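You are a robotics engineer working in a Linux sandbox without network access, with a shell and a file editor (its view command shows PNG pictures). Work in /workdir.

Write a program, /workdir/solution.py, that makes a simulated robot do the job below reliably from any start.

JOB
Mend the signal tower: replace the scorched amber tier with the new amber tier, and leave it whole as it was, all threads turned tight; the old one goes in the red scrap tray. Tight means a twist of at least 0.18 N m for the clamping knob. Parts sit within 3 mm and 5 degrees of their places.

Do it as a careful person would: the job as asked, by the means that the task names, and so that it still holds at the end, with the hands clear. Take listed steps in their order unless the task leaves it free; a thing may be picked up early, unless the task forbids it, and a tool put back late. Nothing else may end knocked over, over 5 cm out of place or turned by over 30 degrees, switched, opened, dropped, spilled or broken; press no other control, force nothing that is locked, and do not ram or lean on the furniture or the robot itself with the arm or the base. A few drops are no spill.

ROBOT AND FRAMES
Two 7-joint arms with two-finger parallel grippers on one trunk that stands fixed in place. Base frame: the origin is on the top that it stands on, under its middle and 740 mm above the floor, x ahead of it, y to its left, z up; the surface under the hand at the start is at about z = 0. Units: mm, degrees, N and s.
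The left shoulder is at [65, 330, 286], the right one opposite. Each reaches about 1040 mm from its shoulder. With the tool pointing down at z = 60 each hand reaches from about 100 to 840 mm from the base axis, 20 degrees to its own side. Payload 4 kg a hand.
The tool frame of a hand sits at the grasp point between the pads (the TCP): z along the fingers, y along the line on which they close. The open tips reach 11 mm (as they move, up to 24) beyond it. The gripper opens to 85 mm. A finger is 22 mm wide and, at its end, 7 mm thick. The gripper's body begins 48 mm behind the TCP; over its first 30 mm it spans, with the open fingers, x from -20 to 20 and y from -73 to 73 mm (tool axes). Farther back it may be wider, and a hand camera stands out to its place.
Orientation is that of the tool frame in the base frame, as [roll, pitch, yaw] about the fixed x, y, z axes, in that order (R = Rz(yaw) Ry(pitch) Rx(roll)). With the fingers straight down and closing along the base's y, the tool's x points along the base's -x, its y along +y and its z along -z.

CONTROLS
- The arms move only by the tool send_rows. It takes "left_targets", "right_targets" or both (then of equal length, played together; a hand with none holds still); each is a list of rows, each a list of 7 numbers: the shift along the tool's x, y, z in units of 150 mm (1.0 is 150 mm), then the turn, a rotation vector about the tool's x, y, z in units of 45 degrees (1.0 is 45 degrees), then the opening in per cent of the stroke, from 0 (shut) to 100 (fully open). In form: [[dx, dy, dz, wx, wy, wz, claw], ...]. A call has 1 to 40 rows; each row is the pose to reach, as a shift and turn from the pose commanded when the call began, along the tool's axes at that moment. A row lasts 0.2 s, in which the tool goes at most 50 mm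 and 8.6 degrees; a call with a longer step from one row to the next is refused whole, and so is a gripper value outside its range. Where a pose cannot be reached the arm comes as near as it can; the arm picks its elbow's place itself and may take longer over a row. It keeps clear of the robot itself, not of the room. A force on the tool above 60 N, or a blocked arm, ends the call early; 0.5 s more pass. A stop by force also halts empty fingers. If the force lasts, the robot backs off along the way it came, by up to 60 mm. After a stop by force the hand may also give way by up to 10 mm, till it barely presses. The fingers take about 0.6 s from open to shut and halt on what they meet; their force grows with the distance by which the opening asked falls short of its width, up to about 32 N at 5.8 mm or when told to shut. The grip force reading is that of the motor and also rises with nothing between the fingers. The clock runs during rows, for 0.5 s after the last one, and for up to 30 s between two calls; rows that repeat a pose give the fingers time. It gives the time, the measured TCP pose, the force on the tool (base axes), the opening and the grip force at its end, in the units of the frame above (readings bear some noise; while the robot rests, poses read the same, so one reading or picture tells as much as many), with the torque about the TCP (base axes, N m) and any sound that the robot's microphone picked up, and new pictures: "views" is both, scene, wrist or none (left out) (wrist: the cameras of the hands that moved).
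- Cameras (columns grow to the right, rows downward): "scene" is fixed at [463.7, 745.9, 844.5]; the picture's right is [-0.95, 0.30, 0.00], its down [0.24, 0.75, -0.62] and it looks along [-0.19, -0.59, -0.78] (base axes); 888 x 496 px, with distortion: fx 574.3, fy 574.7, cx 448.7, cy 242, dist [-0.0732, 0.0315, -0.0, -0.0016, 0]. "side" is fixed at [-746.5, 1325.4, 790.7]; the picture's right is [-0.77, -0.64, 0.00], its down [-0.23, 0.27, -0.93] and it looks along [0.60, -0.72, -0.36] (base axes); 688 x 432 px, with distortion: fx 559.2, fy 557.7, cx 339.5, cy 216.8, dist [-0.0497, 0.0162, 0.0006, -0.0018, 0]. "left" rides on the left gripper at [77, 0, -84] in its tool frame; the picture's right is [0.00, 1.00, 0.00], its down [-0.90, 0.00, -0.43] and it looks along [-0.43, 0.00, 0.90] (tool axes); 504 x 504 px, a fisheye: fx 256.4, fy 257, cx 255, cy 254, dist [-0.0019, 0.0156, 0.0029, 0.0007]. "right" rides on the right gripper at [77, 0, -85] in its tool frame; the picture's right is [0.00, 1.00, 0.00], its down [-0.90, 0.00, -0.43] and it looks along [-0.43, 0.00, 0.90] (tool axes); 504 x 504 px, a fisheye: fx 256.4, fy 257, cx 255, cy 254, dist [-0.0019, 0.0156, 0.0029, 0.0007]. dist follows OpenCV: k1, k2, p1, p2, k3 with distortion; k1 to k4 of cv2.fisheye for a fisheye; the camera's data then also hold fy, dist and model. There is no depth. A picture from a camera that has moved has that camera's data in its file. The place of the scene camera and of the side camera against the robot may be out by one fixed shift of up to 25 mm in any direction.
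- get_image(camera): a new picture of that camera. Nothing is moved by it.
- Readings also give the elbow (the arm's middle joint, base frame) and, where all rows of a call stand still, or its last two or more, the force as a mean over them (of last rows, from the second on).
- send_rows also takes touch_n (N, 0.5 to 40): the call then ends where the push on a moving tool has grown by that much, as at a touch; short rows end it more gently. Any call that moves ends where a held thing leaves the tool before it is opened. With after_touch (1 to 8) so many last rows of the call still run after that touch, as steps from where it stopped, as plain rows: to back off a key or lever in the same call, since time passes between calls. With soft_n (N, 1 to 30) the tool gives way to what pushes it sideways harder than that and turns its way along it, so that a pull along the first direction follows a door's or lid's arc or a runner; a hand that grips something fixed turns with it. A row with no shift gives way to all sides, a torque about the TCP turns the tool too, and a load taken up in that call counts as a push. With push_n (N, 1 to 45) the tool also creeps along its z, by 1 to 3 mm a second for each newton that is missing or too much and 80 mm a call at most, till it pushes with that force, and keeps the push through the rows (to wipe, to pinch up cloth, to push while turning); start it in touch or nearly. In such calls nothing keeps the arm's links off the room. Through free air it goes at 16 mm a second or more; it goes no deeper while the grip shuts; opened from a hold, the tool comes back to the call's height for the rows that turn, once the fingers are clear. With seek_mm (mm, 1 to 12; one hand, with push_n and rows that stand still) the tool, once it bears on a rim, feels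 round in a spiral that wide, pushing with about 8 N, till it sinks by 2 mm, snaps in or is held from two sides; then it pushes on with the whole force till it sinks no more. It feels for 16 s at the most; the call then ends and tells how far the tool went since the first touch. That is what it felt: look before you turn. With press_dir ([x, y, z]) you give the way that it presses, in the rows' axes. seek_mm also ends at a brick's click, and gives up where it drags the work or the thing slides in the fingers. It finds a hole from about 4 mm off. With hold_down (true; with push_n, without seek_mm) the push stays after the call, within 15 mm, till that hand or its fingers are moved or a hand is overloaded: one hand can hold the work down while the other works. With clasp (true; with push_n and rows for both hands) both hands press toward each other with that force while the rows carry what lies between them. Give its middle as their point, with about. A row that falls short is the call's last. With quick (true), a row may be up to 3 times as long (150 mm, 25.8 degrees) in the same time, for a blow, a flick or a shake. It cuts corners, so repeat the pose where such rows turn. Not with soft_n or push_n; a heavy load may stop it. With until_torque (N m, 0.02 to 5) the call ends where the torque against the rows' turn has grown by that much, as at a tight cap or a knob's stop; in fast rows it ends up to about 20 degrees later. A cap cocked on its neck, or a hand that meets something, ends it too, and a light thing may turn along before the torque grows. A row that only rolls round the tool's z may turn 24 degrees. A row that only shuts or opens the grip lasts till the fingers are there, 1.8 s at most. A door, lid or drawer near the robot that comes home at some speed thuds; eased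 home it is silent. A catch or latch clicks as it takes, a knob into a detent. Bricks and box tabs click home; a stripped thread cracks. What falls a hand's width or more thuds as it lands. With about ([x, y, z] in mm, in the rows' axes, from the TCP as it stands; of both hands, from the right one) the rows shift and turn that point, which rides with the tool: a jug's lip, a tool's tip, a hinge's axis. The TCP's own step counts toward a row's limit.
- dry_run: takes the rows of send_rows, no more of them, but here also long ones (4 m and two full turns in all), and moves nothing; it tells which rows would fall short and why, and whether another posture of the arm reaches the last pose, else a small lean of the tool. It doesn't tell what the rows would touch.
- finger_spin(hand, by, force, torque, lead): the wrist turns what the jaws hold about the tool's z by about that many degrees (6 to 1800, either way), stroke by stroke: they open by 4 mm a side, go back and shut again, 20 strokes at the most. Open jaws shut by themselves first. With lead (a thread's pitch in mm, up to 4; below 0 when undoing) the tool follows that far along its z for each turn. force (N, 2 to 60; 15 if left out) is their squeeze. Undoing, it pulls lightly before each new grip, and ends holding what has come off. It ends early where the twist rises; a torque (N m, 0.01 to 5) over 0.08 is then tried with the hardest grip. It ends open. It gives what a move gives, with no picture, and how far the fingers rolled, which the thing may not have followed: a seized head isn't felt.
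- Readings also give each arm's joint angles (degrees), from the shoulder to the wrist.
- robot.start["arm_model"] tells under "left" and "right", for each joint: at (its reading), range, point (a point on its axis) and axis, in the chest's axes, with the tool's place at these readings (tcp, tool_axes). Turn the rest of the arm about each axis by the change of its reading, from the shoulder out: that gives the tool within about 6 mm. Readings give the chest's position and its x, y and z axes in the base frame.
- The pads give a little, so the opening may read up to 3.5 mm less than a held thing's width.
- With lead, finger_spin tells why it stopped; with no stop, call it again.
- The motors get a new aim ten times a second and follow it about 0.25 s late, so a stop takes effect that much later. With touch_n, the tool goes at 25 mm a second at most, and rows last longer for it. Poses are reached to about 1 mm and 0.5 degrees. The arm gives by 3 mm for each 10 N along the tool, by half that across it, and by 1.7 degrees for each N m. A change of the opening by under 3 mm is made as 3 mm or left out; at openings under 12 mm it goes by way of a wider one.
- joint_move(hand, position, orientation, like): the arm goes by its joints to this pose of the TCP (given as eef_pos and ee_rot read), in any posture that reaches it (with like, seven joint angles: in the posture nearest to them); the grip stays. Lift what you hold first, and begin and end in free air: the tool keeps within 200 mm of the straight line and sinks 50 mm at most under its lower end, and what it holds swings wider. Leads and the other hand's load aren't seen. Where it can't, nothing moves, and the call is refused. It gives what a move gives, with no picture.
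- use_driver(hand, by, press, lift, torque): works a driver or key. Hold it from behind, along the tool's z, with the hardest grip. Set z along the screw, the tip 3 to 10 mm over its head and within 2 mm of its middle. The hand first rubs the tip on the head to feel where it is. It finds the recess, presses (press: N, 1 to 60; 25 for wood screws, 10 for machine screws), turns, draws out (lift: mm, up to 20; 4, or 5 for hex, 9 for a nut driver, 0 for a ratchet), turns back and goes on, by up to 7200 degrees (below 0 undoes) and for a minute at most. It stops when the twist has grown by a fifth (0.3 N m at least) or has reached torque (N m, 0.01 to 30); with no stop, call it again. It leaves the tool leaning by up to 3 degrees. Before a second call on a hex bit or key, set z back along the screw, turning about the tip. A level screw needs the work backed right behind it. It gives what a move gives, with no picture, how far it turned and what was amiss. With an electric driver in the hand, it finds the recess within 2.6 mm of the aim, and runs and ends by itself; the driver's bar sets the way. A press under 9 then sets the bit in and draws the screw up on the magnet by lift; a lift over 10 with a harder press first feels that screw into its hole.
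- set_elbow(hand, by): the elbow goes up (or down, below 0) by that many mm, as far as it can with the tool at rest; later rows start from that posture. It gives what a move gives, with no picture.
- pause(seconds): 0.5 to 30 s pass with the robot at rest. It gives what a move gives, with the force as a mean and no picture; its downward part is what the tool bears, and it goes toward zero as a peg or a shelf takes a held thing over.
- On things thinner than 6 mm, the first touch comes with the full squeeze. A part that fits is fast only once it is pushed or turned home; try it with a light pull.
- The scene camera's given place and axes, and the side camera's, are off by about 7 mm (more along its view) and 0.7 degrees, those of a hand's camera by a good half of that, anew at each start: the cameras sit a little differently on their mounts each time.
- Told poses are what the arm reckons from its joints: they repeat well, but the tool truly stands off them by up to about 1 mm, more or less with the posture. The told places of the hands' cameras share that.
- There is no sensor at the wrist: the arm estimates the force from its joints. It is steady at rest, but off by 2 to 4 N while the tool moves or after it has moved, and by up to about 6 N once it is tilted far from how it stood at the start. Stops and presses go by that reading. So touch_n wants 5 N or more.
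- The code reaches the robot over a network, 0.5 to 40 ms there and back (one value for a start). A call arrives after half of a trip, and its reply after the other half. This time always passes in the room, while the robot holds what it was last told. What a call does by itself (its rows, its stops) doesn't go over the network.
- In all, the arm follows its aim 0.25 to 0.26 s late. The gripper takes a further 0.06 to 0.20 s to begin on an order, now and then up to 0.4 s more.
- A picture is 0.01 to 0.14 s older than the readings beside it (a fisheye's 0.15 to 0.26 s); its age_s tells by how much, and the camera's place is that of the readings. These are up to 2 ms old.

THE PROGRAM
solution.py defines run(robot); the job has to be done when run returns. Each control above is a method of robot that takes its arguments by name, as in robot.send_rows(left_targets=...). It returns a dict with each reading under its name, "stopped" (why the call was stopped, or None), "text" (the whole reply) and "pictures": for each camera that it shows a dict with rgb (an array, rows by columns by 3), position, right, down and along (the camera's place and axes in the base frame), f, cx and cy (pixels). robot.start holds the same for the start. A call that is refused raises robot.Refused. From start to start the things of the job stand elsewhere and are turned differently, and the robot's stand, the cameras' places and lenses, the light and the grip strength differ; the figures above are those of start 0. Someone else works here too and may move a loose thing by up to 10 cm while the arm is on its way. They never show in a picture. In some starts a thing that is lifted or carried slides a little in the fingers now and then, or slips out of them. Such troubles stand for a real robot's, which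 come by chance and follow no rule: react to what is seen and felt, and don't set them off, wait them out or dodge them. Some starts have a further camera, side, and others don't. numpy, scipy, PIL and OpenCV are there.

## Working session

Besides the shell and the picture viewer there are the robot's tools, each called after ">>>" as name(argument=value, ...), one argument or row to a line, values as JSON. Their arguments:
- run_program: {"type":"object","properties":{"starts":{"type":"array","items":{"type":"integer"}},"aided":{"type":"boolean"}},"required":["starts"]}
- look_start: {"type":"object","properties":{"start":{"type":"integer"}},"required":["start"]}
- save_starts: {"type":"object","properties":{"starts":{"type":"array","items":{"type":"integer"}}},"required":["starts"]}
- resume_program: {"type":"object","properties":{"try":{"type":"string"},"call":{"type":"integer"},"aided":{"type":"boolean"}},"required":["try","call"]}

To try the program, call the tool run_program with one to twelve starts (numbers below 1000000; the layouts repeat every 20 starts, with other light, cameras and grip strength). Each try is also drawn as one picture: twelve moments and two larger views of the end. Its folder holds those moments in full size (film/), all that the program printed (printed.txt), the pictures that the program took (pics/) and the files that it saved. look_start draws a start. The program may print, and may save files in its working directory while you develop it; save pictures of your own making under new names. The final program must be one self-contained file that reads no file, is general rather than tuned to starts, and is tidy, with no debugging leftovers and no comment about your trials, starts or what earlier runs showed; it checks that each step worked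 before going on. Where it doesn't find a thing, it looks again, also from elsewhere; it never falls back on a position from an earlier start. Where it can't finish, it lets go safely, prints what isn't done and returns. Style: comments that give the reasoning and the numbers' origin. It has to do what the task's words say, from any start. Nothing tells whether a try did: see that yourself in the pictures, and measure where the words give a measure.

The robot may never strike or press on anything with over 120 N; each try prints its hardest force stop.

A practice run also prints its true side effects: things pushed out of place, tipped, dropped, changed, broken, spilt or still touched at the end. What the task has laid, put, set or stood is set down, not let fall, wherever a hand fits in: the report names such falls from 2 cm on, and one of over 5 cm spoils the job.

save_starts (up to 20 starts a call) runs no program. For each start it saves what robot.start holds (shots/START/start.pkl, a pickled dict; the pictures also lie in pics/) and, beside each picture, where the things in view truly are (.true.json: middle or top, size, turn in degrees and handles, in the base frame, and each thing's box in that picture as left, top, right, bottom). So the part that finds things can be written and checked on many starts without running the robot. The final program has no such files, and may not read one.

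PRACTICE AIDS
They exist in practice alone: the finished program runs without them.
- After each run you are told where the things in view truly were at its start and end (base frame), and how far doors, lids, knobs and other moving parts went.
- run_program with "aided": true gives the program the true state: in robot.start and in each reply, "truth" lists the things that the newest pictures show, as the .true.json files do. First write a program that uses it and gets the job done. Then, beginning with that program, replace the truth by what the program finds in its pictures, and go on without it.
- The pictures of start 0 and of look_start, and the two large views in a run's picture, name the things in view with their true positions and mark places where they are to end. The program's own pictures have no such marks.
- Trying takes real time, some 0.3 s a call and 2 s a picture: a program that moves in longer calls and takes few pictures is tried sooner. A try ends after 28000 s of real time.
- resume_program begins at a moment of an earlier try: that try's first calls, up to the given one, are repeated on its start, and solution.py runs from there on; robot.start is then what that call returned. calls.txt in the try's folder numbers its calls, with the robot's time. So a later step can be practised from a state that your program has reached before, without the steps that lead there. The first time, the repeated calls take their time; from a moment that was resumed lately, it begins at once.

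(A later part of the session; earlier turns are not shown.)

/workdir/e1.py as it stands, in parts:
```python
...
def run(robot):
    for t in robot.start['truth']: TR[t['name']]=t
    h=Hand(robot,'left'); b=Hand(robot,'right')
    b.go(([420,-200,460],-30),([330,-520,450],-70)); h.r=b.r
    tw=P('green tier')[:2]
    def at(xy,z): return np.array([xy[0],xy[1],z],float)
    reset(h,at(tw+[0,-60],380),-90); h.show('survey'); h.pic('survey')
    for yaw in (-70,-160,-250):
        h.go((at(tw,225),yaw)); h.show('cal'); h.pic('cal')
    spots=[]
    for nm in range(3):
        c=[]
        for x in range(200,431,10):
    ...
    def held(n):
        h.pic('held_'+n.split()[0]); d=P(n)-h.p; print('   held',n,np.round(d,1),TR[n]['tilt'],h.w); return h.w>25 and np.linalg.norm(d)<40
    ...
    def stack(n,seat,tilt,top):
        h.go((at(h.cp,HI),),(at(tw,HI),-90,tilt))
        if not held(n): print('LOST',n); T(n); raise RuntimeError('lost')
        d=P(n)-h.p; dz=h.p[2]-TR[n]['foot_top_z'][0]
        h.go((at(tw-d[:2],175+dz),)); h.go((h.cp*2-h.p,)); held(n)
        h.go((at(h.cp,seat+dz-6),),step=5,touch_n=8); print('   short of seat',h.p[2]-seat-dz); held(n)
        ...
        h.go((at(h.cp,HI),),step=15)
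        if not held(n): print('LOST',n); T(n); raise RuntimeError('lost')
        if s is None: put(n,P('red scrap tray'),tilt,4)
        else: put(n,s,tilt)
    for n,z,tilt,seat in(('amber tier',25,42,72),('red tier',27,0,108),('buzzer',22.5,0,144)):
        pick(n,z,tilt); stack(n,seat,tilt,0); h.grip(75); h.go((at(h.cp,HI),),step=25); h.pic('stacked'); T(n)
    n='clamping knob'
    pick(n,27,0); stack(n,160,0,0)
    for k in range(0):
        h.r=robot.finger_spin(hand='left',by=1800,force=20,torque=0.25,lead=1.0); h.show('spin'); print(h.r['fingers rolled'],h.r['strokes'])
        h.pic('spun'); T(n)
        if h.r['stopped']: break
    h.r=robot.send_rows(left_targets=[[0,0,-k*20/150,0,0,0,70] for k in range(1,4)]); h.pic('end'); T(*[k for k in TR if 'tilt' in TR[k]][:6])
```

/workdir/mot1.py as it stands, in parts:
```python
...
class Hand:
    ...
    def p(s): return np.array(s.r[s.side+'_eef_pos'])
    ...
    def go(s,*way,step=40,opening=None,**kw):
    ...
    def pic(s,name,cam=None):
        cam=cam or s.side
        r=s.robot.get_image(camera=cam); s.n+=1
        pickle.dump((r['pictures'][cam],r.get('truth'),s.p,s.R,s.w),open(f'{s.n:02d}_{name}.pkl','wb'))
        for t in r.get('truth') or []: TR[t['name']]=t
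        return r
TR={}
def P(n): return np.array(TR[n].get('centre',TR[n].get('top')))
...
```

>>> run_program(
  starts=[1,2,3,6,12,18],
  aided=true,
)

```text
start 1: the program ran to its end; ended at 384 s after 156 calls; force stops 0; side effects: none; picture: runs/007_start1/film.png
truly, at the start (base frame, mm): green tier middle [365.0, 230.0, 54.0], turned -90.0 degrees; amber tier middle [258.0, 121.0, 18.0], turned 45.0 degrees; red tier middle [365.0, 230.0, 126.0], turned -90.0 degrees; buzzer middle [365.0, 230.0, 152.0], turned -90.0 degrees; clamping knob middle [365.0, 230.0, 172.0], turned -90.0 degrees; scorched amber tier middle [365.0, 230.0, 90.0], turned -90.0 degrees; red scrap tray top [365.0, 420.0, 4.0], turned -90.0 degrees; scrap tray middle [365.0, 420.0, 15.0], turned -90.0 degrees; tower leaflet middle [613.0, 257.0, 133.0], turned -82.0 degrees
truly, at the end (base frame, mm): green tier middle [365.0, 230.0, 54.0], turned -90.0 degrees; amber tier middle [365.0, 230.0, 90.0], turned 66.0 degrees; red tier middle [365.0, 229.0, 126.0], turned -90.0 degrees; buzzer middle [366.0, 230.0, 152.0], turned -90.0 degrees; clamping knob middle [365.0, 230.0, 178.0], turned 23.0 degrees; scorched amber tier middle [364.0, 421.0, 22.0], turned -60.0 degrees; red scrap tray top [365.0, 420.0, 4.0], turned -90.0 degrees; tower leaflet middle [613.0, 257.0, 133.0], turned -82.0 degrees; scrap tray middle [365.0, 420.0, 15.0], turned -90.0 degrees; blue plug middle [232.0, -115.0, 6.0], turned 179.0 degrees
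 reach
pick red tier t=333.2 p=[230.0, 30.7, 26.9] e=[ 0.  -0.3 -0.1] er=[ 0.1  0.1 -0.1] F=[-1.1, 0.2, 1.3] T=[0.0, -0.15, 0.04] w=56.0 j=[  65   34    7  126  -11   20 -139] 
   held red tier [-0.3  0.4 -9. ] 0 56.0
   held red tier [ 0.2  0.  -8.9] 0 56.0
   held red tier [ 0.1 -0.5 -9. ] 0 56.0
STOP t=342.9 p=[365.3, 229.6, 134.8] e=[  0.3   0.  -67.1] er=[ 0.1  0.1 -0.1] F=[-0.5, 0.2, 0.8] T=[0.11, 0.02, 0.03] w=56.0 j=[ 39  18  26 124 -12  40 -95] stopped in row 15 (left hand): the force on the tool changed by as much as was asked; the 
   short of seat -0.09999999999999432
   held red tier [-0.3 -0.6 -8.8] 0 56.0
   TRUE red tier [365.0, 229.0, 126.0] -90.0 0
   TRUE buzzer [360.0, 40.0, 8.0] -90.0 0
choose buzzer [360.   40.   22.5] 20.0 -90 every row is in reach
pick buzzer t=352.2 p=[360.0, 40.0, 22.5] e=[0. 0. 0.] er=[ 0.1  0.1 -0.1] F=[-0.4, 0.5, -1.0] T=[0.05, -0.11, -0.05] w=56.0 j=[  52   40   12  112  -16   30 -118] 
   held buzzer [ -0.4   0.  -14.3] 0 56.0
   held buzzer [ -0.2  -0.3 -14.9] 0 56.0
   held buzzer [ -0.4  -0.4 -14.8] 0 56.0
STOP t=359.9 p=[365.7, 230.1, 166.4] e=[  0.6   0.2 -31.2] er=[ 0.2  0.1 -0.1] F=[-0.4, -0.8, 1.2] T=[0.25, -0.15, 0.08] w=56.0 j=[ 39  14  26 122  -8  46 -99] stopped in row 8 (left hand): the force on the tool changed by as much as was asked; the c
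   short of seat -0.5
   held buzzer [  0.3  -0.1 -14.4] 0 56.0
   TRUE buzzer [366.0, 230.0, 152.0] -90.0 0
   TRUE clamping knob [360.0, 130.0, 13.0] -137.0 0
choose clamping knob [360. 130.  27.] 8.8 -250 every row is in reach
pick clamping knob t=372.3 p=[360.2, 130.2, 27.3] e=[0.2 0.2 0.3] er=[ 0.  -0.1  0.3] F=[-0.8, 0.5, 0.3] T=[0.0, -0.19, 0.08] w=31.5 j=[ 34  35   1 123  -1  22  37] 
   held clamping knob [  0.1  -0.3 -14.3] 1 31.5
   held clamping knob [ -0.3  -0.8 -14.2] 1 31.5
   held clamping knob [ -0.4  -0.9 -14.8] 1 31.5
STOP t=383.0 p=[365.0, 230.5, 193.0] e=[-0.3  0.2 -9.1] er=[ 0.   0.1 -0.2] F=[-0.6, 0.1, 1.0] T=[-0.02, -0.01, 0.1] w=31.5 j=[  41   11   27  119   -6   52 -100] stopped in row 5 (left hand): the force on the tool changed by as much as was asked; the c
   short of seat 5.800000000000011
   held clamping knob [  0.   -0.5 -15. ] 0 31.5
   TRUE green tier [365.0, 230.0, 54.0] -90.0 0
   TRUE amber tier [365.0, 230.0, 90.0] 66.0 0
   TRUE red tier [365.0, 229.0, 126.0] -90.0 0
   TRUE buzzer [366.0, 230.0, 152.0] -90.0 0
   TRUE clamping knob [365.0, 230.0, 178.0] 23.0 0
   TRUE scorched amber tier [364.0, 421.0, 22.0] -60.0 0

start 2: the program ran to its end; ended at 385 s after 156 calls; force stops 0; side effects: none; picture: runs/007_start2/film.png
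truly, at the start (base frame, mm): green tier middle [365.0, 180.0, 54.0], turned -90.0 degrees; amber tier middle [253.0, 61.0, 18.0], turned 160.0 degrees; red tier middle [365.0, 180.0, 126.0], turned -90.0 degrees; buzzer middle [365.0, 180.0, 152.0], turned -90.0 degrees; clamping knob middle [365.0, 180.0, 172.0], turned -90.0 degrees; scorched amber tier middle [365.0, 180.0, 90.0], turned -90.0 degrees; red scrap tray top [365.0, 370.0, 4.0], turned -90.0 degrees; tower leaflet middle [617.0, 283.0, 133.0], turned -101.0 degrees; scrap tray middle [365.0, 370.0, 15.0], turned -90.0 degrees; red tape gun middle [304.0, 704.0, 29.0], turned 10.0 degrees
truly, at the end (base frame, mm): green tier middle [365.0, 180.0, 54.0], turned -90.0 degrees; amber tier middle [365.0, 181.0, 90.0], turned 169.0 degrees; red tier middle [365.0, 181.0, 126.0], turned -90.0 degrees; buzzer middle [365.0, 181.0, 152.0], turned -90.0 degrees; clamping knob middle [365.0, 180.0, 178.0], turned 27.0 degrees; scorched amber tier middle [365.0, 370.0, 22.0], turned -60.0 degrees; red scrap tray top [365.0, 370.0, 4.0], turned -90.0 degrees; scrap tray middle [365.0, 370.0, 15.0], turned -90.0 degrees; tower leaflet middle [617.0, 283.0, 133.0], turned -101.0 degrees; blue plug middle [232.0, -165.0, 6.0], turned 179.0 degrees
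ier t=331.1 p=[201.9, -19.8, 27.1] e=[0.9 0.2 0.1] er=[ 0.2 -0.1 -0. ] F=[0.6, -0.6, 3.6] T=[0.1, 0.05, 0.25] w=56.0 j=[  70   36    3  120   -4   24 -154] 
   held red tier [ 0.4 -0.6 -8.9] 0 56.0
   held red tier [ 0.3 -0.1 -9.4] 0 56.0
   held red tier [-0.2  0.4 -8.9] 0 56.0
STOP t=342.0 p=[365.1, 180.9, 135.2] e=[  0.5  -0.5 -67.5] er=[ 0.2 -0.1 -0.1] F=[-0.2, -0.9, 2.0] T=[0.18, -0.08, 0.2] w=56.0 j=[  38   19   16  121   -7   41 -108] stopped in row 15 (left hand): the force on the tool changed by as much as was asked; the 
   short of seat -0.20000000000001705
   held red tier [-0.1  0.1 -9.2] 0 56.0
   TRUE red tier [365.0, 181.0, 126.0] -90.0 0
   TRUE buzzer [361.0, -10.0, 8.0] -90.0 0
choose buzzer [361.  -10.   22.5] 20.0 -90 every row is in reach
pick buzzer t=351.2 p=[361.8, -10.0, 22.3] e=[ 0.8  0.  -0.2] er=[ 0.2 -0.1 -0.1] F=[0.9, -0.5, -0.4] T=[0.27, 0.21, 0.46] w=56.0 j=[  54   42    8  105   -9   33 -130] 
   held buzzer [  0.    0.2 -14.8] 0 56.0
   held buzzer [  0.3  -0.6 -14.2] 0 56.0
   held buzzer [  0.7   0.1 -14.7] 0 56.0
STOP t=360.2 p=[364.6, 180.7, 166.4] e=[  1.   -0.5 -30.8] er=[ 0.1 -0.1 -0.1] F=[0.6, -2.0, 1.7] T=[0.09, -0.04, 0.2] w=56.0 j=[  40   15   17  119   -6   47 -109] stopped in row 8 (left hand): the force on the tool changed by as much as was asked; the c
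   short of seat 0.20000000000001705
   held buzzer [  0.4   0.3 -14.4] 0 56.0
   TRUE buzzer [365.0, 181.0, 152.0] -90.0 0
   TRUE clamping knob [361.0, 79.0, 13.0] -140.0 0
choose clamping knob [361.  79.  27.] 9.7 -250 every row is in reach
pick clamping knob t=373.1 p=[361.8, 79.1, 26.9] e=[ 0.8  0.1 -0.1] er=[0.1 0.  0. ] F=[1.4, -1.5, 2.2] T=[0.13, 0.26, -0.01] w=32.0 j=[ 35  38  -6 117   9  26  22] 
   held clamping knob [  0.2   0.2 -14.1] 2 32.0
   held clamping knob [ -0.5   0.1 -13.5] 1 32.0
   held clamping knob [ -0.5   0.1 -13.6] 1 32.0
STOP t=383.5 p=[365.5, 179.6, 192.5] e=[ 0.  -0.1 -9.4] er=[ 0.1  0.1 -0.1] F=[-1.9, -1.3, -0.8] T=[0.19, 0.0, 0.11] w=31.7 j=[  38   13   15  116   -4   52 -111] stopped in row 4 (left hand): the force on the tool changed by as much as was asked; the c
   short of seat 6.0
   held clamping knob [ -0.5   0.4 -13.5] 0 31.7
   TRUE green tier [365.0, 180.0, 54.0] -90.0 0
   TRUE amber tier [365.0, 181.0, 90.0] 169.0 0
   TRUE red tier [365.0, 181.0, 126.0] -90.0 0
   TRUE buzzer [365.0, 181.0, 152.0] -90.0 0
   TRUE clamping knob [365.0, 180.0, 178.0] 27.0 0
   TRUE scorched amber tier [365.0, 370.0, 22.0] -60.0 0

start 3: the program ran to its end; ended at 382 s after 158 calls; force stops 0; side effects: none; picture: runs/007_start3/film.png
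truly, at the start (base frame, mm): green tier middle [365.0, 280.0, 54.0], turned -90.0 degrees; amber tier middle [410.0, 139.0, 18.0], turned -81.0 degrees; red tier middle [365.0, 280.0, 126.0], turned -90.0 degrees; buzzer middle [365.0, 280.0, 152.0], turned -90.0 degrees; clamping knob middle [365.0, 280.0, 172.0], turned -90.0 degrees; scorched amber tier middle [365.0, 280.0, 90.0], turned -90.0 degrees; red scrap tray top [365.0, 470.0, 4.0], turned -90.0 degrees; scrap tray middle [365.0, 470.0, 15.0], turned -90.0 degrees; tower leaflet middle [667.0, 308.0, 133.0], turned -92.0 degrees
truly, at the end (base frame, mm): green tier middle [365.0, 280.0, 54.0], turned -90.0 degrees; amber tier middle [365.0, 280.0, 90.0], turned -1.0 degrees; red tier middle [365.0, 280.0, 126.0], turned -90.0 degrees; buzzer middle [366.0, 280.0, 152.0], turned -90.0 degrees; clamping knob middle [365.0, 280.0, 178.0], turned -155.0 degrees; scorched amber tier middle [365.0, 469.0, 22.0], turned -60.0 degrees; red scrap tray top [365.0, 470.0, 4.0], turned -90.0 degrees; scrap tray middle [365.0, 470.0, 15.0], turned -90.0 degrees; tower leaflet middle [667.0, 308.0, 133.0], turned -92.0 degrees; blue plug middle [232.0, -65.0, 6.0], turned 179.0 degrees
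reach
pick red tier t=329.7 p=[231.5, 88.3, 26.8] e=[ 0.5 -0.7 -0.2] er=[-0.1 -0.2 -0. ] F=[-0.4, 0.4, 0.5] T=[-0.11, -0.07, 0.08] w=56.0 j=[ 79  35  33 136 -54  22 -50] 
   held red tier [ 0.5  0.4 -8.6] 0 56.0
   held red tier [ 0.7  0.2 -8.6] 0 56.0
   held red tier [ 0.6  0.6 -9.2] 0 56.0
STOP t=338.9 p=[364.7, 279.7, 134.9] e=[  0.7  -0.6 -67.6] er=[ 0.  -0.1  0.1] F=[1.1, 0.4, 1.1] T=[-0.11, -0.09, 0.06] w=56.0 j=[ 58  25  65 128 -32  46 -62] stopped in row 15 (left hand): the force on the tool changed by as much as was asked; the 
   short of seat 0.30000000000001137
   held red tier [ 0.3  0.3 -8.9] 0 56.0
   TRUE red tier [365.0, 280.0, 126.0] -90.0 0
   TRUE buzzer [321.0, 89.0, 8.0] -90.0 0
choose buzzer [321.   89.   22.5] 20.0 -90 every row is in reach
pick buzzer t=348.5 p=[321.5, 88.5, 22.3] e=[ 0.5 -0.5 -0.2] er=[ 0.  -0.1  0.1] F=[-0.6, 1.1, 0.6] T=[-0.16, -0.2, 0.23] w=56.0 j=[ 75  44  47 125 -58  37 -76] 
   held buzzer [ -0.3  -0.1 -14.4] 0 56.0
   held buzzer [  0.6   0.  -14.5] 0 56.0
   held buzzer [ -0.4   0.3 -14.1] 0 56.0
STOP t=356.2 p=[365.6, 279.7, 166.3] e=[  0.8  -0.6 -31.6] er=[ 0.  -0.1  0.2] F=[-0.3, 0.5, 1.9] T=[-0.19, -0.13, -0.03] w=56.0 j=[ 63  20  69 125 -25  50 -69] stopped in row 8 (left hand): the force on the tool changed by as much as was asked; the c
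   short of seat -0.19999999999998863
   held buzzer [  0.4   0.3 -14.3] 0 56.0
   TRUE buzzer [366.0, 280.0, 152.0] -90.0 0
   TRUE clamping knob [320.0, 179.0, 13.0] 23.0 0
choose clamping knob [320. 179.  27.] 14.0 -270 every row is in reach
pick clamping knob t=369.4 p=[320.0, 179.0, 27.0] e=[0. 0. 0.] er=[ 0.1 -0.  -0. ] F=[0.1, 1.3, 0.7] T=[-0.14, -0.08, 0.05] w=31.7 j=[ 46  33  22 134 -40  18 101] 
   held clamping knob [  0.4   0.4 -14.2] 1 31.7
   held clamping knob [ -0.5  -0.5 -14.3] 1 31.7
   held clamping knob [  0.1  -0.7 -14.1] 1 31.7
STOP t=380.5 p=[364.9, 280.2, 193.0] e=[-0.6 -0.2 -9.4] er=[-0.2  0.1 -0.1] F=[-2.5, 1.6, 2.5] T=[0.07, -0.09, 0.03] w=31.7 j=[ 68  18  75 122 -21  55 -72] stopped in row 4 (left hand): the force on the tool changed by as much as was asked; the c
   short of seat 5.699999999999989
   held clamping knob [  0.1  -0.2 -15. ] 0 31.7
   TRUE green tier [365.0, 280.0, 54.0] -90.0 0
   TRUE amber tier [365.0, 280.0, 90.0] -1.0 0
   TRUE red tier [365.0, 280.0, 126.0] -90.0 0
   TRUE buzzer [366.0, 280.0, 152.0] -90.0 0
   TRUE clamping knob [365.0, 280.0, 178.0] -155.0 0
   TRUE scorched amber tier [365.0, 469.0, 22.0] -60.0 0

start 6: the program ran to its end; ended at 385 s after 176 calls; force stops 0; side effects: none; picture: runs/007_start6/film.png
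truly, at the start (base frame, mm): green tier middle [365.0, 180.0, 54.0], turned -90.0 degrees; amber tier middle [447.0, 211.0, 18.0], turned -139.0 degrees; red tier middle [365.0, 180.0, 126.0], turned -90.0 degrees; buzzer middle [365.0, 180.0, 152.0], turned -90.0 degrees; clamping knob middle [365.0, 180.0, 172.0], turned -90.0 degrees; scorched amber tier middle [365.0, 180.0, 90.0], turned -90.0 degrees; red scrap tray top [365.0, 370.0, 4.0], turned -90.0 degrees; tower leaflet middle [623.0, 192.0, 133.0], turned -87.0 degrees; red plug middle [308.0, -205.0, 6.0], turned 179.0 degrees; blue plug middle [232.0, -165.0, 6.0], turned 179.0 degrees; black plug middle [346.0, -275.0, 6.0], turned 179.0 degrees; scrap tray middle [365.0, 370.0, 15.0], turned -90.0 degrees
truly, at the end (base frame, mm): green tier middle [365.0, 180.0, 54.0], turned -90.0 degrees; amber tier middle [365.0, 180.0, 90.0], turned -166.0 degrees; red tier middle [365.0, 180.0, 126.0], turned -90.0 degrees; buzzer middle [364.0, 180.0, 152.0], turned -90.0 degrees; clamping knob middle [365.0, 180.0, 178.0], turned 20.0 degrees; scorched amber tier middle [364.0, 371.0, 22.0], turned -60.0 degrees; red scrap tray top [365.0, 370.0, 4.0], turned -90.0 degrees; tower leaflet middle [623.0, 192.0, 133.0], turned -87.0 degrees; scrap tray middle [365.0, 370.0, 15.0], turned -90.0 degrees; blue plug middle [232.0, -165.0, 6.0], turned 179.0 degrees
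.0] -90.0 0
choose buzzer [260.  121.   22.5] 13.0 -300 left hand would fall short: ro
choose buzzer [260.  121.   22.5] 12.7 -310 left hand would fall short: ro
choose buzzer [260.  121.   22.5] 12.3 -320 left hand would fall short: ro
choose buzzer [260.  121.   22.5] 12.2 -290 left hand would fall short: ro
choose buzzer [260.  121.   22.5] 12.0 -330 left hand would fall short: ro
choose buzzer [260.  121.   22.5] 11.7 -340 left hand would fall short: ro
choose buzzer [260.  121.   22.5] 11.3 -350 left hand would fall short: ro
choose buzzer [260.  121.   22.5] 11.0 -360 left hand would fall short: ro
choose buzzer [260.  121.   22.5] 10.5 -370 left hand would fall short: ro
choose buzzer [260.  121.   22.5] 7.1 -90 every row is in reach
pick buzzer t=352.1 p=[259.2, 121.3, 22.2] e=[-0.8  0.3 -0.3] er=[ 0.2  0.1 -0.1] F=[-1.0, 0.1, 1.8] T=[-0.01, -0.21, -0.07] w=55.9 j=[  47   33    2  136   -4   12 -132] 
   held buzzer [  0.2  -1.  -13.8] 0 55.9
   held buzzer [  0.4  -1.  -14.4] 0 55.9
   held buzzer [ -0.2  -1.1 -14.4] 0 55.9
STOP t=359.7 p=[364.3, 181.2, 166.2] e=[ -0.2   0.2 -30.9] er=[ 0.1  0.1 -0.1] F=[-1.7, 0.6, 0.3] T=[-0.07, -0.25, 0.02] w=55.9 j=[  37   15   13  118   -5   47 -111] stopped in row 8 (left hand): the force on the tool changed by as much as was asked; the c
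   short of seat -0.20000000000001705
   held buzzer [ -0.3  -1.2 -14.2] 0 55.9
   TRUE buzzer [364.0, 180.0, 152.0] -90.0 0
   TRUE clamping knob [360.0, 80.0, 13.0] -139.0 0
choose clamping knob [360.  80.  27.] 8.8 -250 every row is in reach
pick clamping knob t=372.9 p=[359.7, 80.6, 26.7] e=[-0.3  0.6 -0.3] er=[0.1 0.  0.2] F=[-1.4, -1.2, 2.7] T=[0.08, -0.24, -0.07] w=32.0 j=[ 34  38  -8 117  12  26  19] 
   held clamping knob [  0.4  -0.5 -14.1] 1 31.5
   held clamping knob [ -0.3   0.2 -13.6] 1 31.5
   held clamping knob [  0.    0.8 -13.9] 1 31.5
STOP t=383.4 p=[365.0, 179.7, 192.4] e=[-1.2  0.3 -8.5] er=[0.1 0.1 0.2] F=[-2.7, 0.2, 1.8] T=[0.06, -0.32, -0.03] w=31.5 j=[  36   13   12  116   -3   52 -113] stopped in row 4 (left hand): the force on the tool changed by as much as was asked; the c
   short of seat 5.800000000000011
   held clamping knob [  0.    0.3 -14.4] 0 31.5
   TRUE green tier [365.0, 180.0, 54.0] -90.0 0
   TRUE amber tier [365.0, 180.0, 90.0] -166.0 0
   TRUE red tier [365.0, 180.0, 126.0] -90.0 0
   TRUE buzzer [364.0, 180.0, 152.0] -90.0 0
   TRUE clamping knob [365.0, 180.0, 178.0] 20.0 0
   TRUE scorched amber tier [364.0, 371.0, 22.0] -60.0 0

start 12: the program ran to its end; ended at 377 s after 156 calls; force stops 0; side effects: none; picture: runs/007_start12/film.png
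truly, at the start (base frame, mm): green tier middle [365.0, 380.0, 54.0], turned -90.0 degrees; amber tier middle [277.0, 355.0, 18.0], turned 18.0 degrees; red tier middle [365.0, 380.0, 126.0], turned -90.0 degrees; buzzer middle [365.0, 380.0, 152.0], turned -90.0 degrees; clamping knob middle [365.0, 380.0, 172.0], turned -90.0 degrees; scorched amber tier middle [365.0, 380.0, 90.0], turned -90.0 degrees; red scrap tray top [365.0, 570.0, 4.0], turned -90.0 degrees; scrap tray middle [365.0, 570.0, 15.0], turned -90.0 degrees
truly, at the end (base frame, mm): green tier middle [365.0, 380.0, 54.0], turned -90.0 degrees; amber tier middle [366.0, 381.0, 90.0], turned 16.0 degrees; red tier middle [366.0, 380.0, 126.0], turned -90.0 degrees; buzzer middle [365.0, 380.0, 152.0], turned -90.0 degrees; clamping knob middle [365.0, 380.0, 178.0], turned -161.0 degrees; scorched amber tier middle [365.0, 569.0, 22.0], turned -60.0 degrees; red scrap tray top [365.0, 570.0, 4.0], turned -90.0 degrees; scrap tray middle [365.0, 570.0, 15.0], turned -90.0 degrees; tower leaflet middle [635.0, 482.0, 133.0], turned -95.0 degrees; blue plug middle [232.0, 35.0, 6.0], turned 179.0 degrees
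 in reach
pick red tier t=324.6 p=[237.6, 559.7, 27.5] e=[-0.4 -0.3  0.5] er=[ 0.4 -0.1  0.1] F=[1.6, 0.5, 4.4] T=[-0.11, -0.09, -0.08] w=56.1 j=[-32  34  28 137 -51  20 -55] 
   held red tier [ 0.  -0.3 -9.4] 0 56.1
   held red tier [-0.2  0.1 -9.9] 1 56.1
   held red tier [ 0.1  0.  -9.9] 1 56.1
STOP t=334.8 p=[365.6, 379.9, 135.7] e=[  0.2   0.1 -67. ] er=[-0.   0.1  0.4] F=[0.0, -0.1, 2.4] T=[-0.12, -0.28, -0.04] w=56.1 j=[ 21  18  38 127 -16  40 -62] stopped in row 15 (left hand): the force on the tool changed by as much as was asked; the 
   short of seat -0.20000000000001705
   held red tier [-0.6  0.1 -9.7] 0 56.1
   TRUE red tier [366.0, 380.0, 126.0] -90.0 0
   TRUE buzzer [361.0, 189.0, 8.0] -90.0 0
choose buzzer [361.  189.   22.5] 20.0 -90 every row is in reach
pick buzzer t=344.2 p=[361.1, 189.1, 22.1] e=[ 0.1  0.1 -0.4] er=[-0.   0.1  0.4] F=[-0.6, 0.0, 1.3] T=[-0.06, -0.19, -0.01] w=56.1 j=[ 35  35  14 128 -25  19 -90] 
   held buzzer [ -0.5   0.1 -14. ] 0 56.1
   held buzzer [  0.3  -0.2 -14.5] 0 56.1
   held buzzer [  0.   -0.3 -13.6] 0 56.1
STOP t=352.0 p=[364.6, 379.8, 166.1] e=[ -0.2   0.  -31.4] er=[-0.   0.1  0.4] F=[-1.0, 0.0, 1.6] T=[-0.04, -0.19, 0.17] w=56.1 j=[ 23  13  39 124 -12  46 -67] stopped in row 8 (left hand): the force on the tool changed by as much as was asked; the c
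   short of seat -0.4000000000000057
   held buzzer [  0.4   0.2 -14.1] 0 56.1
   TRUE buzzer [365.0, 380.0, 152.0] -90.0 0
   TRUE clamping knob [360.0, 280.0, 13.0] 40.0 0
choose clamping knob [360. 280.  27.] 8.8 -250 every row is in reach
pick clamping knob t=364.6 p=[360.1, 280.1, 27.3] e=[0.1 0.1 0.3] er=[-0.   0.1  0.2] F=[0.0, 2.1, 1.4] T=[-0.54, -0.07, 0.16] w=31.6 j=[ 16  32   9 133 -19  16  80] 
   held clamping knob [ -0.1  -0.1 -14.9] 0 31.6
   held clamping knob [  0.   -0.2 -14.3] 0 31.6
   held clamping knob [  0.5  -0.3 -14.3] 0 31.6
STOP t=375.3 p=[365.3, 379.7, 193.3] e=[-0.6 -0.4 -8.7] er=[-0.2  0.4 -0. ] F=[0.3, 1.3, -0.1] T=[-0.22, -0.29, -0.07] w=31.6 j=[ 26  10  41 121  -9  52 -70] stopped in row 4 (left hand): the force on the tool changed by as much as was asked; the c
   short of seat 6.0
   held clamping knob [ -0.3   0.3 -13.3] 0 31.6
   TRUE green tier [365.0, 380.0, 54.0] -90.0 0
   TRUE amber tier [366.0, 381.0, 90.0] 16.0 0
   TRUE red tier [366.0, 380.0, 126.0] -90.0 0
   TRUE buzzer [365.0, 380.0, 152.0] -90.0 0
   TRUE clamping knob [365.0, 380.0, 178.0] -161.0 0
   TRUE scorched amber tier [365.0, 569.0, 22.0] -60.0 0

start 18: the program ran to its end; ended at 381 s after 156 calls; force stops 0; side effects: none; picture: runs/007_start18/film.png
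truly, at the start (base frame, mm): green tier middle [365.0, 380.0, 54.0], turned -90.0 degrees; amber tier middle [225.0, 341.0, 18.0], turned -175.0 degrees; red tier middle [365.0, 380.0, 126.0], turned -90.0 degrees; buzzer middle [365.0, 380.0, 152.0], turned -90.0 degrees; clamping knob middle [365.0, 380.0, 172.0], turned -90.0 degrees; scorched amber tier middle [365.0, 380.0, 90.0], turned -90.0 degrees; red scrap tray top [365.0, 570.0, 4.0], turned -90.0 degrees; red plug middle [308.0, -5.0, 6.0], turned 180.0 degrees; blue plug middle [232.0, 35.0, 6.0], turned 180.0 degrees; black plug middle [346.0, -75.0, 6.0], turned 180.0 degrees; yellow plug middle [270.0, -90.0, 6.0], turned 180.0 degrees; tower leaflet middle [564.0, 446.0, 133.0], turned -89.0 degrees
truly, at the end (base frame, mm): green tier middle [365.0, 380.0, 54.0], turned -90.0 degrees; amber tier middle [365.0, 379.0, 90.0], turned 175.0 degrees; red tier middle [365.0, 380.0, 126.0], turned -90.0 degrees; buzzer middle [366.0, 380.0, 152.0], turned -91.0 degrees; clamping knob middle [365.0, 380.0, 178.0], turned -156.0 degrees; scorched amber tier middle [364.0, 570.0, 22.0], turned -60.0 degrees; red scrap tray top [365.0, 570.0, 4.0], turned -90.0 degrees; tower leaflet middle [564.0, 446.0, 133.0], turned -89.0 degrees; scrap tray middle [365.0, 570.0, 15.0], turned -90.0 degrees; blue plug middle [232.0, 35.0, 6.0], turned 180.0 degrees
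row is in reach
pick red tier t=331.4 p=[239.9, 558.7, 27.1] e=[-0.1 -0.3  0.1] er=[0.3 0.1 0.2] F=[-0.4, -1.2, 2.4] T=[0.1, 0.08, 0.06] w=56.0 j=[-21  37  42 137 -62  27 -45] 
   held red tier [-0.1  0.4 -9.1] 0 56.0
   held red tier [ 0.4  0.4 -9.3] 0 56.0
   held red tier [ 0.1 -0.1 -9.1] 0 56.0
STOP t=341.1 p=[364.2, 380.4, 135.2] e=[ -0.5   0.4 -67.9] er=[-0.1 -0.2  0.4] F=[-0.2, -0.7, 3.8] T=[-0.01, 0.03, 0.02] w=56.0 j=[ 37  23  61 128 -30  45 -46] stopped in row 15 (left hand): the force on the tool changed by as much as was asked; the 
   short of seat -0.10000000000002274
   held red tier [-0.2  0.6 -9.2] 0 56.0
   TRUE red tier [365.0, 380.0, 126.0] -90.0 0
   TRUE buzzer [361.0, 189.0, 8.0] -90.0 0
choose buzzer [361.  189.   22.5] 20.0 -90 every row is in reach
pick buzzer t=350.2 p=[361.1, 189.0, 22.6] e=[0.1 0.  0.1] er=[0.2 0.1 0.3] F=[-0.2, 0.0, 3.1] T=[-0.09, 0.11, 0.08] w=56.0 j=[ 52  39  38 129 -53  29 -62] 
   held buzzer [  0.4   0.4 -14.5] 0 56.0
   held buzzer [ -0.4  -0.2 -15. ] 0 56.0
   held buzzer [  0.5   0.1 -14.1] 0 56.0
STOP t=357.6 p=[365.4, 380.0, 166.4] e=[  0.1  -0.5 -31.5] er=[0.1 0.1 0.3] F=[-0.1, -0.5, 2.8] T=[0.0, 0.19, 0.1] w=56.0 j=[ 42  19  65 124 -23  50 -53] stopped in row 8 (left hand): the force on the tool changed by as much as was asked; the c
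   short of seat -0.5999999999999943
   held buzzer [  0.6   0.  -14.4] 0 56.0
   TRUE buzzer [366.0, 380.0, 152.0] -91.0 0
   TRUE clamping knob [361.0, 280.0, 13.0] 43.0 0
choose clamping knob [361. 280.  27.] 8.7 -250 every row is in reach
pick clamping knob t=369.6 p=[360.8, 280.1, 26.7] e=[-0.2  0.1 -0.3] er=[-0.   0.1  0.2] F=[-0.3, 0.2, 3.3] T=[0.0, 0.11, 0.02] w=31.5 j=[ 25  34  21 134 -38  19 100] 
   held clamping knob [  0.4  -0.2 -13.9] 1 31.5
   held clamping knob [  0.4   0.3 -13.9] 1 31.5
   held clamping knob [ -0.2   0.2 -14.7] 1 31.5
STOP t=379.8 p=[364.8, 379.1, 193.6] e=[ 0.4  0.  -8.5] er=[-0.   0.1  0.2] F=[0.6, 0.0, 2.9] T=[-0.02, 0.21, -0.02] w=31.5 j=[ 48  16  70 122 -19  54 -57] stopped in row 4 (left hand): the force on the tool changed by as much as was asked; the c
   short of seat 6.699999999999989
   held clamping knob [  0.2   0.9 -14.6] 4 31.5
   TRUE green tier [365.0, 380.0, 54.0] -90.0 0
   TRUE amber tier [365.0, 379.0, 90.0] 175.0 0
   TRUE red tier [365.0, 380.0, 126.0] -90.0 0
   TRUE buzzer [366.0, 380.0, 152.0] -91.0 0
   TRUE clamping knob [365.0, 380.0, 178.0] -156.0 0
   TRUE scorched amber tier [364.0, 570.0, 22.0] -60.0 0
```

```bash
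cd /workdir; grep -H -E "MOVED|LOST|MISSED|SHORT|Error|short of" runs/007*/printed.txt | cut -c1-200
```

```text
runs/007_start1/printed.txt:   short of seat -0.4000000000000057
runs/007_start1/printed.txt:   short of seat -0.09999999999999432
runs/007_start1/printed.txt:   short of seat -0.5
runs/007_start1/printed.txt:   short of seat 5.800000000000011
runs/007_start12/printed.txt:   short of seat 0.19999999999998863
runs/007_start12/printed.txt:   short of seat -0.20000000000001705
runs/007_start12/printed.txt:   short of seat -0.4000000000000057
runs/007_start12/printed.txt:   short of seat 6.0
runs/007_start18/printed.txt:   short of seat 0.29999999999998295
runs/007_start18/printed.txt:   short of seat -0.10000000000002274
runs/007_start18/printed.txt:   short of seat -0.5999999999999943
runs/007_start18/printed.txt:   short of seat 6.699999999999989
runs/007_start2/printed.txt:   short of seat 0.4000000000000057
runs/007_start2/printed.txt:   short of seat -0.20000000000001705
runs/007_start2/printed.txt:   short of seat 0.20000000000001705
runs/007_start2/printed.txt:   short of seat 6.0
runs/007_start3/printed.txt:   short of seat 0.29999999999998295
runs/007_start3/printed.txt:   short of seat 0.30000000000001137
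runs/007_start3/printed.txt:   short of seat -0.19999999999998863
runs/007_start3/printed.txt:   short of seat 5.699999999999989
runs/007_start6/printed.txt:   short of seat -0.20000000000000284
runs/007_start6/printed.txt:   short of seat 0.0
runs/007_start6/printed.txt:   short of seat -0.20000000000001705
runs/007_start6/printed.txt:   short of seat 5.800000000000011
```

```bash
cd /workdir
grep -h -E "^\[|survey|elbow|^cal" runs/007_start{1,18}/printed.txt | cut -c1-170
python3 - <<'EOF'
s=open('e1.py').read()
s=s.replace("HI=235","""HI=235
import builtins
LOG=open('log.txt','w')
def print(*a): builtins.print(*a,file=LOG,flush=True)""",1)
s=s.replace("""        h.go((at(tw-d[:2],175+dz),));""","""        mag=rng.uniform(0.7,3.2) if 'knob' in n else rng.uniform(1.5,6); an=rng.uniform(0,6.28)
        h.go((at(tw-d[:2]+mag*np.array([np.cos(an),np.sin(an)]),175+dz),)); held(n); off=P(n)[:2]-tw
        h.go((at(h.cp,seat+dz-6),),step=5,touch_n=8); held(n)
        print('OFFSET',n,round(mag,1),round(np.degrees(an)),off,'short',round(h.p[2]-seat-dz,1),'F',h.r['left_contact_force'],'now',P(n)-[*tw,0],TR[n]['tilt'])
        h.go((at(h.cp,180+dz),),step=15); held(n); d=P(n)-h.p; dz=h.p[2]-TR[n]['foot_top_z'][0]
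        h.go((at(tw-d[:2],175+dz),));""")
s=s.replace("    tw=P('green tier')[:2]","    tw=P('green tier')[:2]; rng=np.random.default_rng(int(abs(P('amber tier')[:2]).sum()))")
s=s.replace("for k in range(0):\n        h.r=robot.finger_spin(hand='left',by=1800","for k in range(5):\n        h.r=robot.finger_spin(hand='left',by=1800")
s=s.replace("""    h.r=robot.send_rows(left_targets=[[0,0,-k*20""","""    for tq in (0.25,0.35,0.5,0.7,1.0):
        h.r=robot.finger_spin(hand='left',by=90,force=20,torque=tq,lead=1.0); h.pic('tq')
        print('TORQUE',tq,TR[n]['yaw'],[l for l in h.r['text'].split('\\n') if not l.startswith(('left','right','chest','time'))])
    h.r=robot.send_rows(left_targets=[[0,0,-k*20""")
open('e1.py','w').write(s)
EOF
cat mot1.py e1.py > solution.py
```

```text
[  28.    4.    0.   89.    0.   87. -118.]
survey t=7.0 p=[365.2, 169.9, 380.2] e=[ 0.2 -0.1  0.2] er=[0.2 0.  0.1] F=[0.1, 0.5, -0.7] T=[-0.18, 0.1, -0.05] w=85.1 j=[  26    4   -2   88    0   87 -118] 
cal t=8.8 p=[364.7, 230.3, 224.8] e=[-0.3  0.3 -0.2] er=[-0.1  0.1 -0. ] F=[-1.1, -0.6, -0.1] T=[0.09, -0.13, -0.05] w=85.1 j=[  21    8    3  115   -1   58 -127] 
cal t=11.8 p=[365.1, 230.1, 224.9] e=[ 0.1  0.1 -0.1] er=[-0.1  0.1 -0.1] F=[-0.2, 1.1, 0.3] T=[-0.15, -0.13, 0.03] w=85.1 j=[ 13   8  -6 115   1  58 -39] 
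cal t=14.8 p=[364.8, 229.8, 225.1] e=[-0.2 -0.2  0.1] er=[ 0.1 -0.3 -0.2] F=[-0.9, -0.2, -0.3] T=[0.03, -0.24, -0.05] w=85.1 j=[  4   8 -16 114   3  58  49] 
[array([360., 130.]), array([360.,  40.]), array([230.,  30.])]
before elbow t=238.0 p=[365.0, 230.4, 234.7] e=[ 0.   0.4 -0.3] er=[0.1 0.2 0.3] F=[0.7, 0.2, -0.7] T=[-0.03, 0.08, -0.03] w=31.5 j=[  26    7    9  114   -1   60 -107] 
elbow t=238.8 p=[364.9, 230.3, 234.8] e=[-0.1  0.3 -0.2] er=[0.1 0.2 0.4] F=[0.7, 0.1, -0.7] T=[-0.01, 0.07, -0.02] w=31.5 j=[  26    7    9  114   -1   60 -107] 
[  2.  -1.   0.  94.   0.  87. -92.]
survey t=16.0 p=[365.2, 320.3, 380.1] e=[0.2 0.3 0.1] er=[ 0.3 -0.  -0.3] F=[-0.4, -1.6, 2.5] T=[0.08, 0.02, 0.07] w=85.0 j=[ 14  -2  12  94   1  87 -92] 
cal t=17.8 p=[364.7, 380.2, 225.0] e=[-0.3  0.2  0. ] er=[-0.1  0.1 -0. ] F=[0.2, -0.9, 2.4] T=[0.03, 0.08, 0.09] w=85.0 j=[  6   6  18 117  -2  58 -98] 
cal t=20.7 p=[365.0, 380.3, 224.5] e=[ 0.   0.3 -0.5] er=[ 0.2 -0.  -0.2] F=[-0.4, -1.3, 2.3] T=[0.02, -0.03, 0.02] w=85.0 j=[  0   6  10 117  -1  57  -9] 
cal t=23.7 p=[365.0, 379.8, 224.9] e=[ 0.  -0.2 -0.1] er=[ 0.2 -0.  -0.1] F=[0.1, 0.5, 0.9] T=[-0.14, 0.1, 0.04] w=85.0 j=[ -7   6   2 117   0  57  80] 
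[array([360., 280.]), array([360., 190.]), array([240., 560.])]
before elbow t=237.8 p=[365.0, 380.0, 234.6] e=[ 0.   0.  -0.4] er=[-0.1 -0.3  0.1] F=[-0.4, -0.5, 0.9] T=[0.07, -0.01, 0.06] w=31.5 j=[ 60  14  84 117 -16  62 -59] 
elbow t=238.8 p=[365.1, 380.2, 234.6] e=[ 0.1  0.2 -0.4] er=[ 0.  -0.2  0.3] F=[-0.4, -0.5, 2.8] T=[0.11, -0.01, -0.12] w=31.5 j=[ 57  11  78 117 -12  61 -64] 
```

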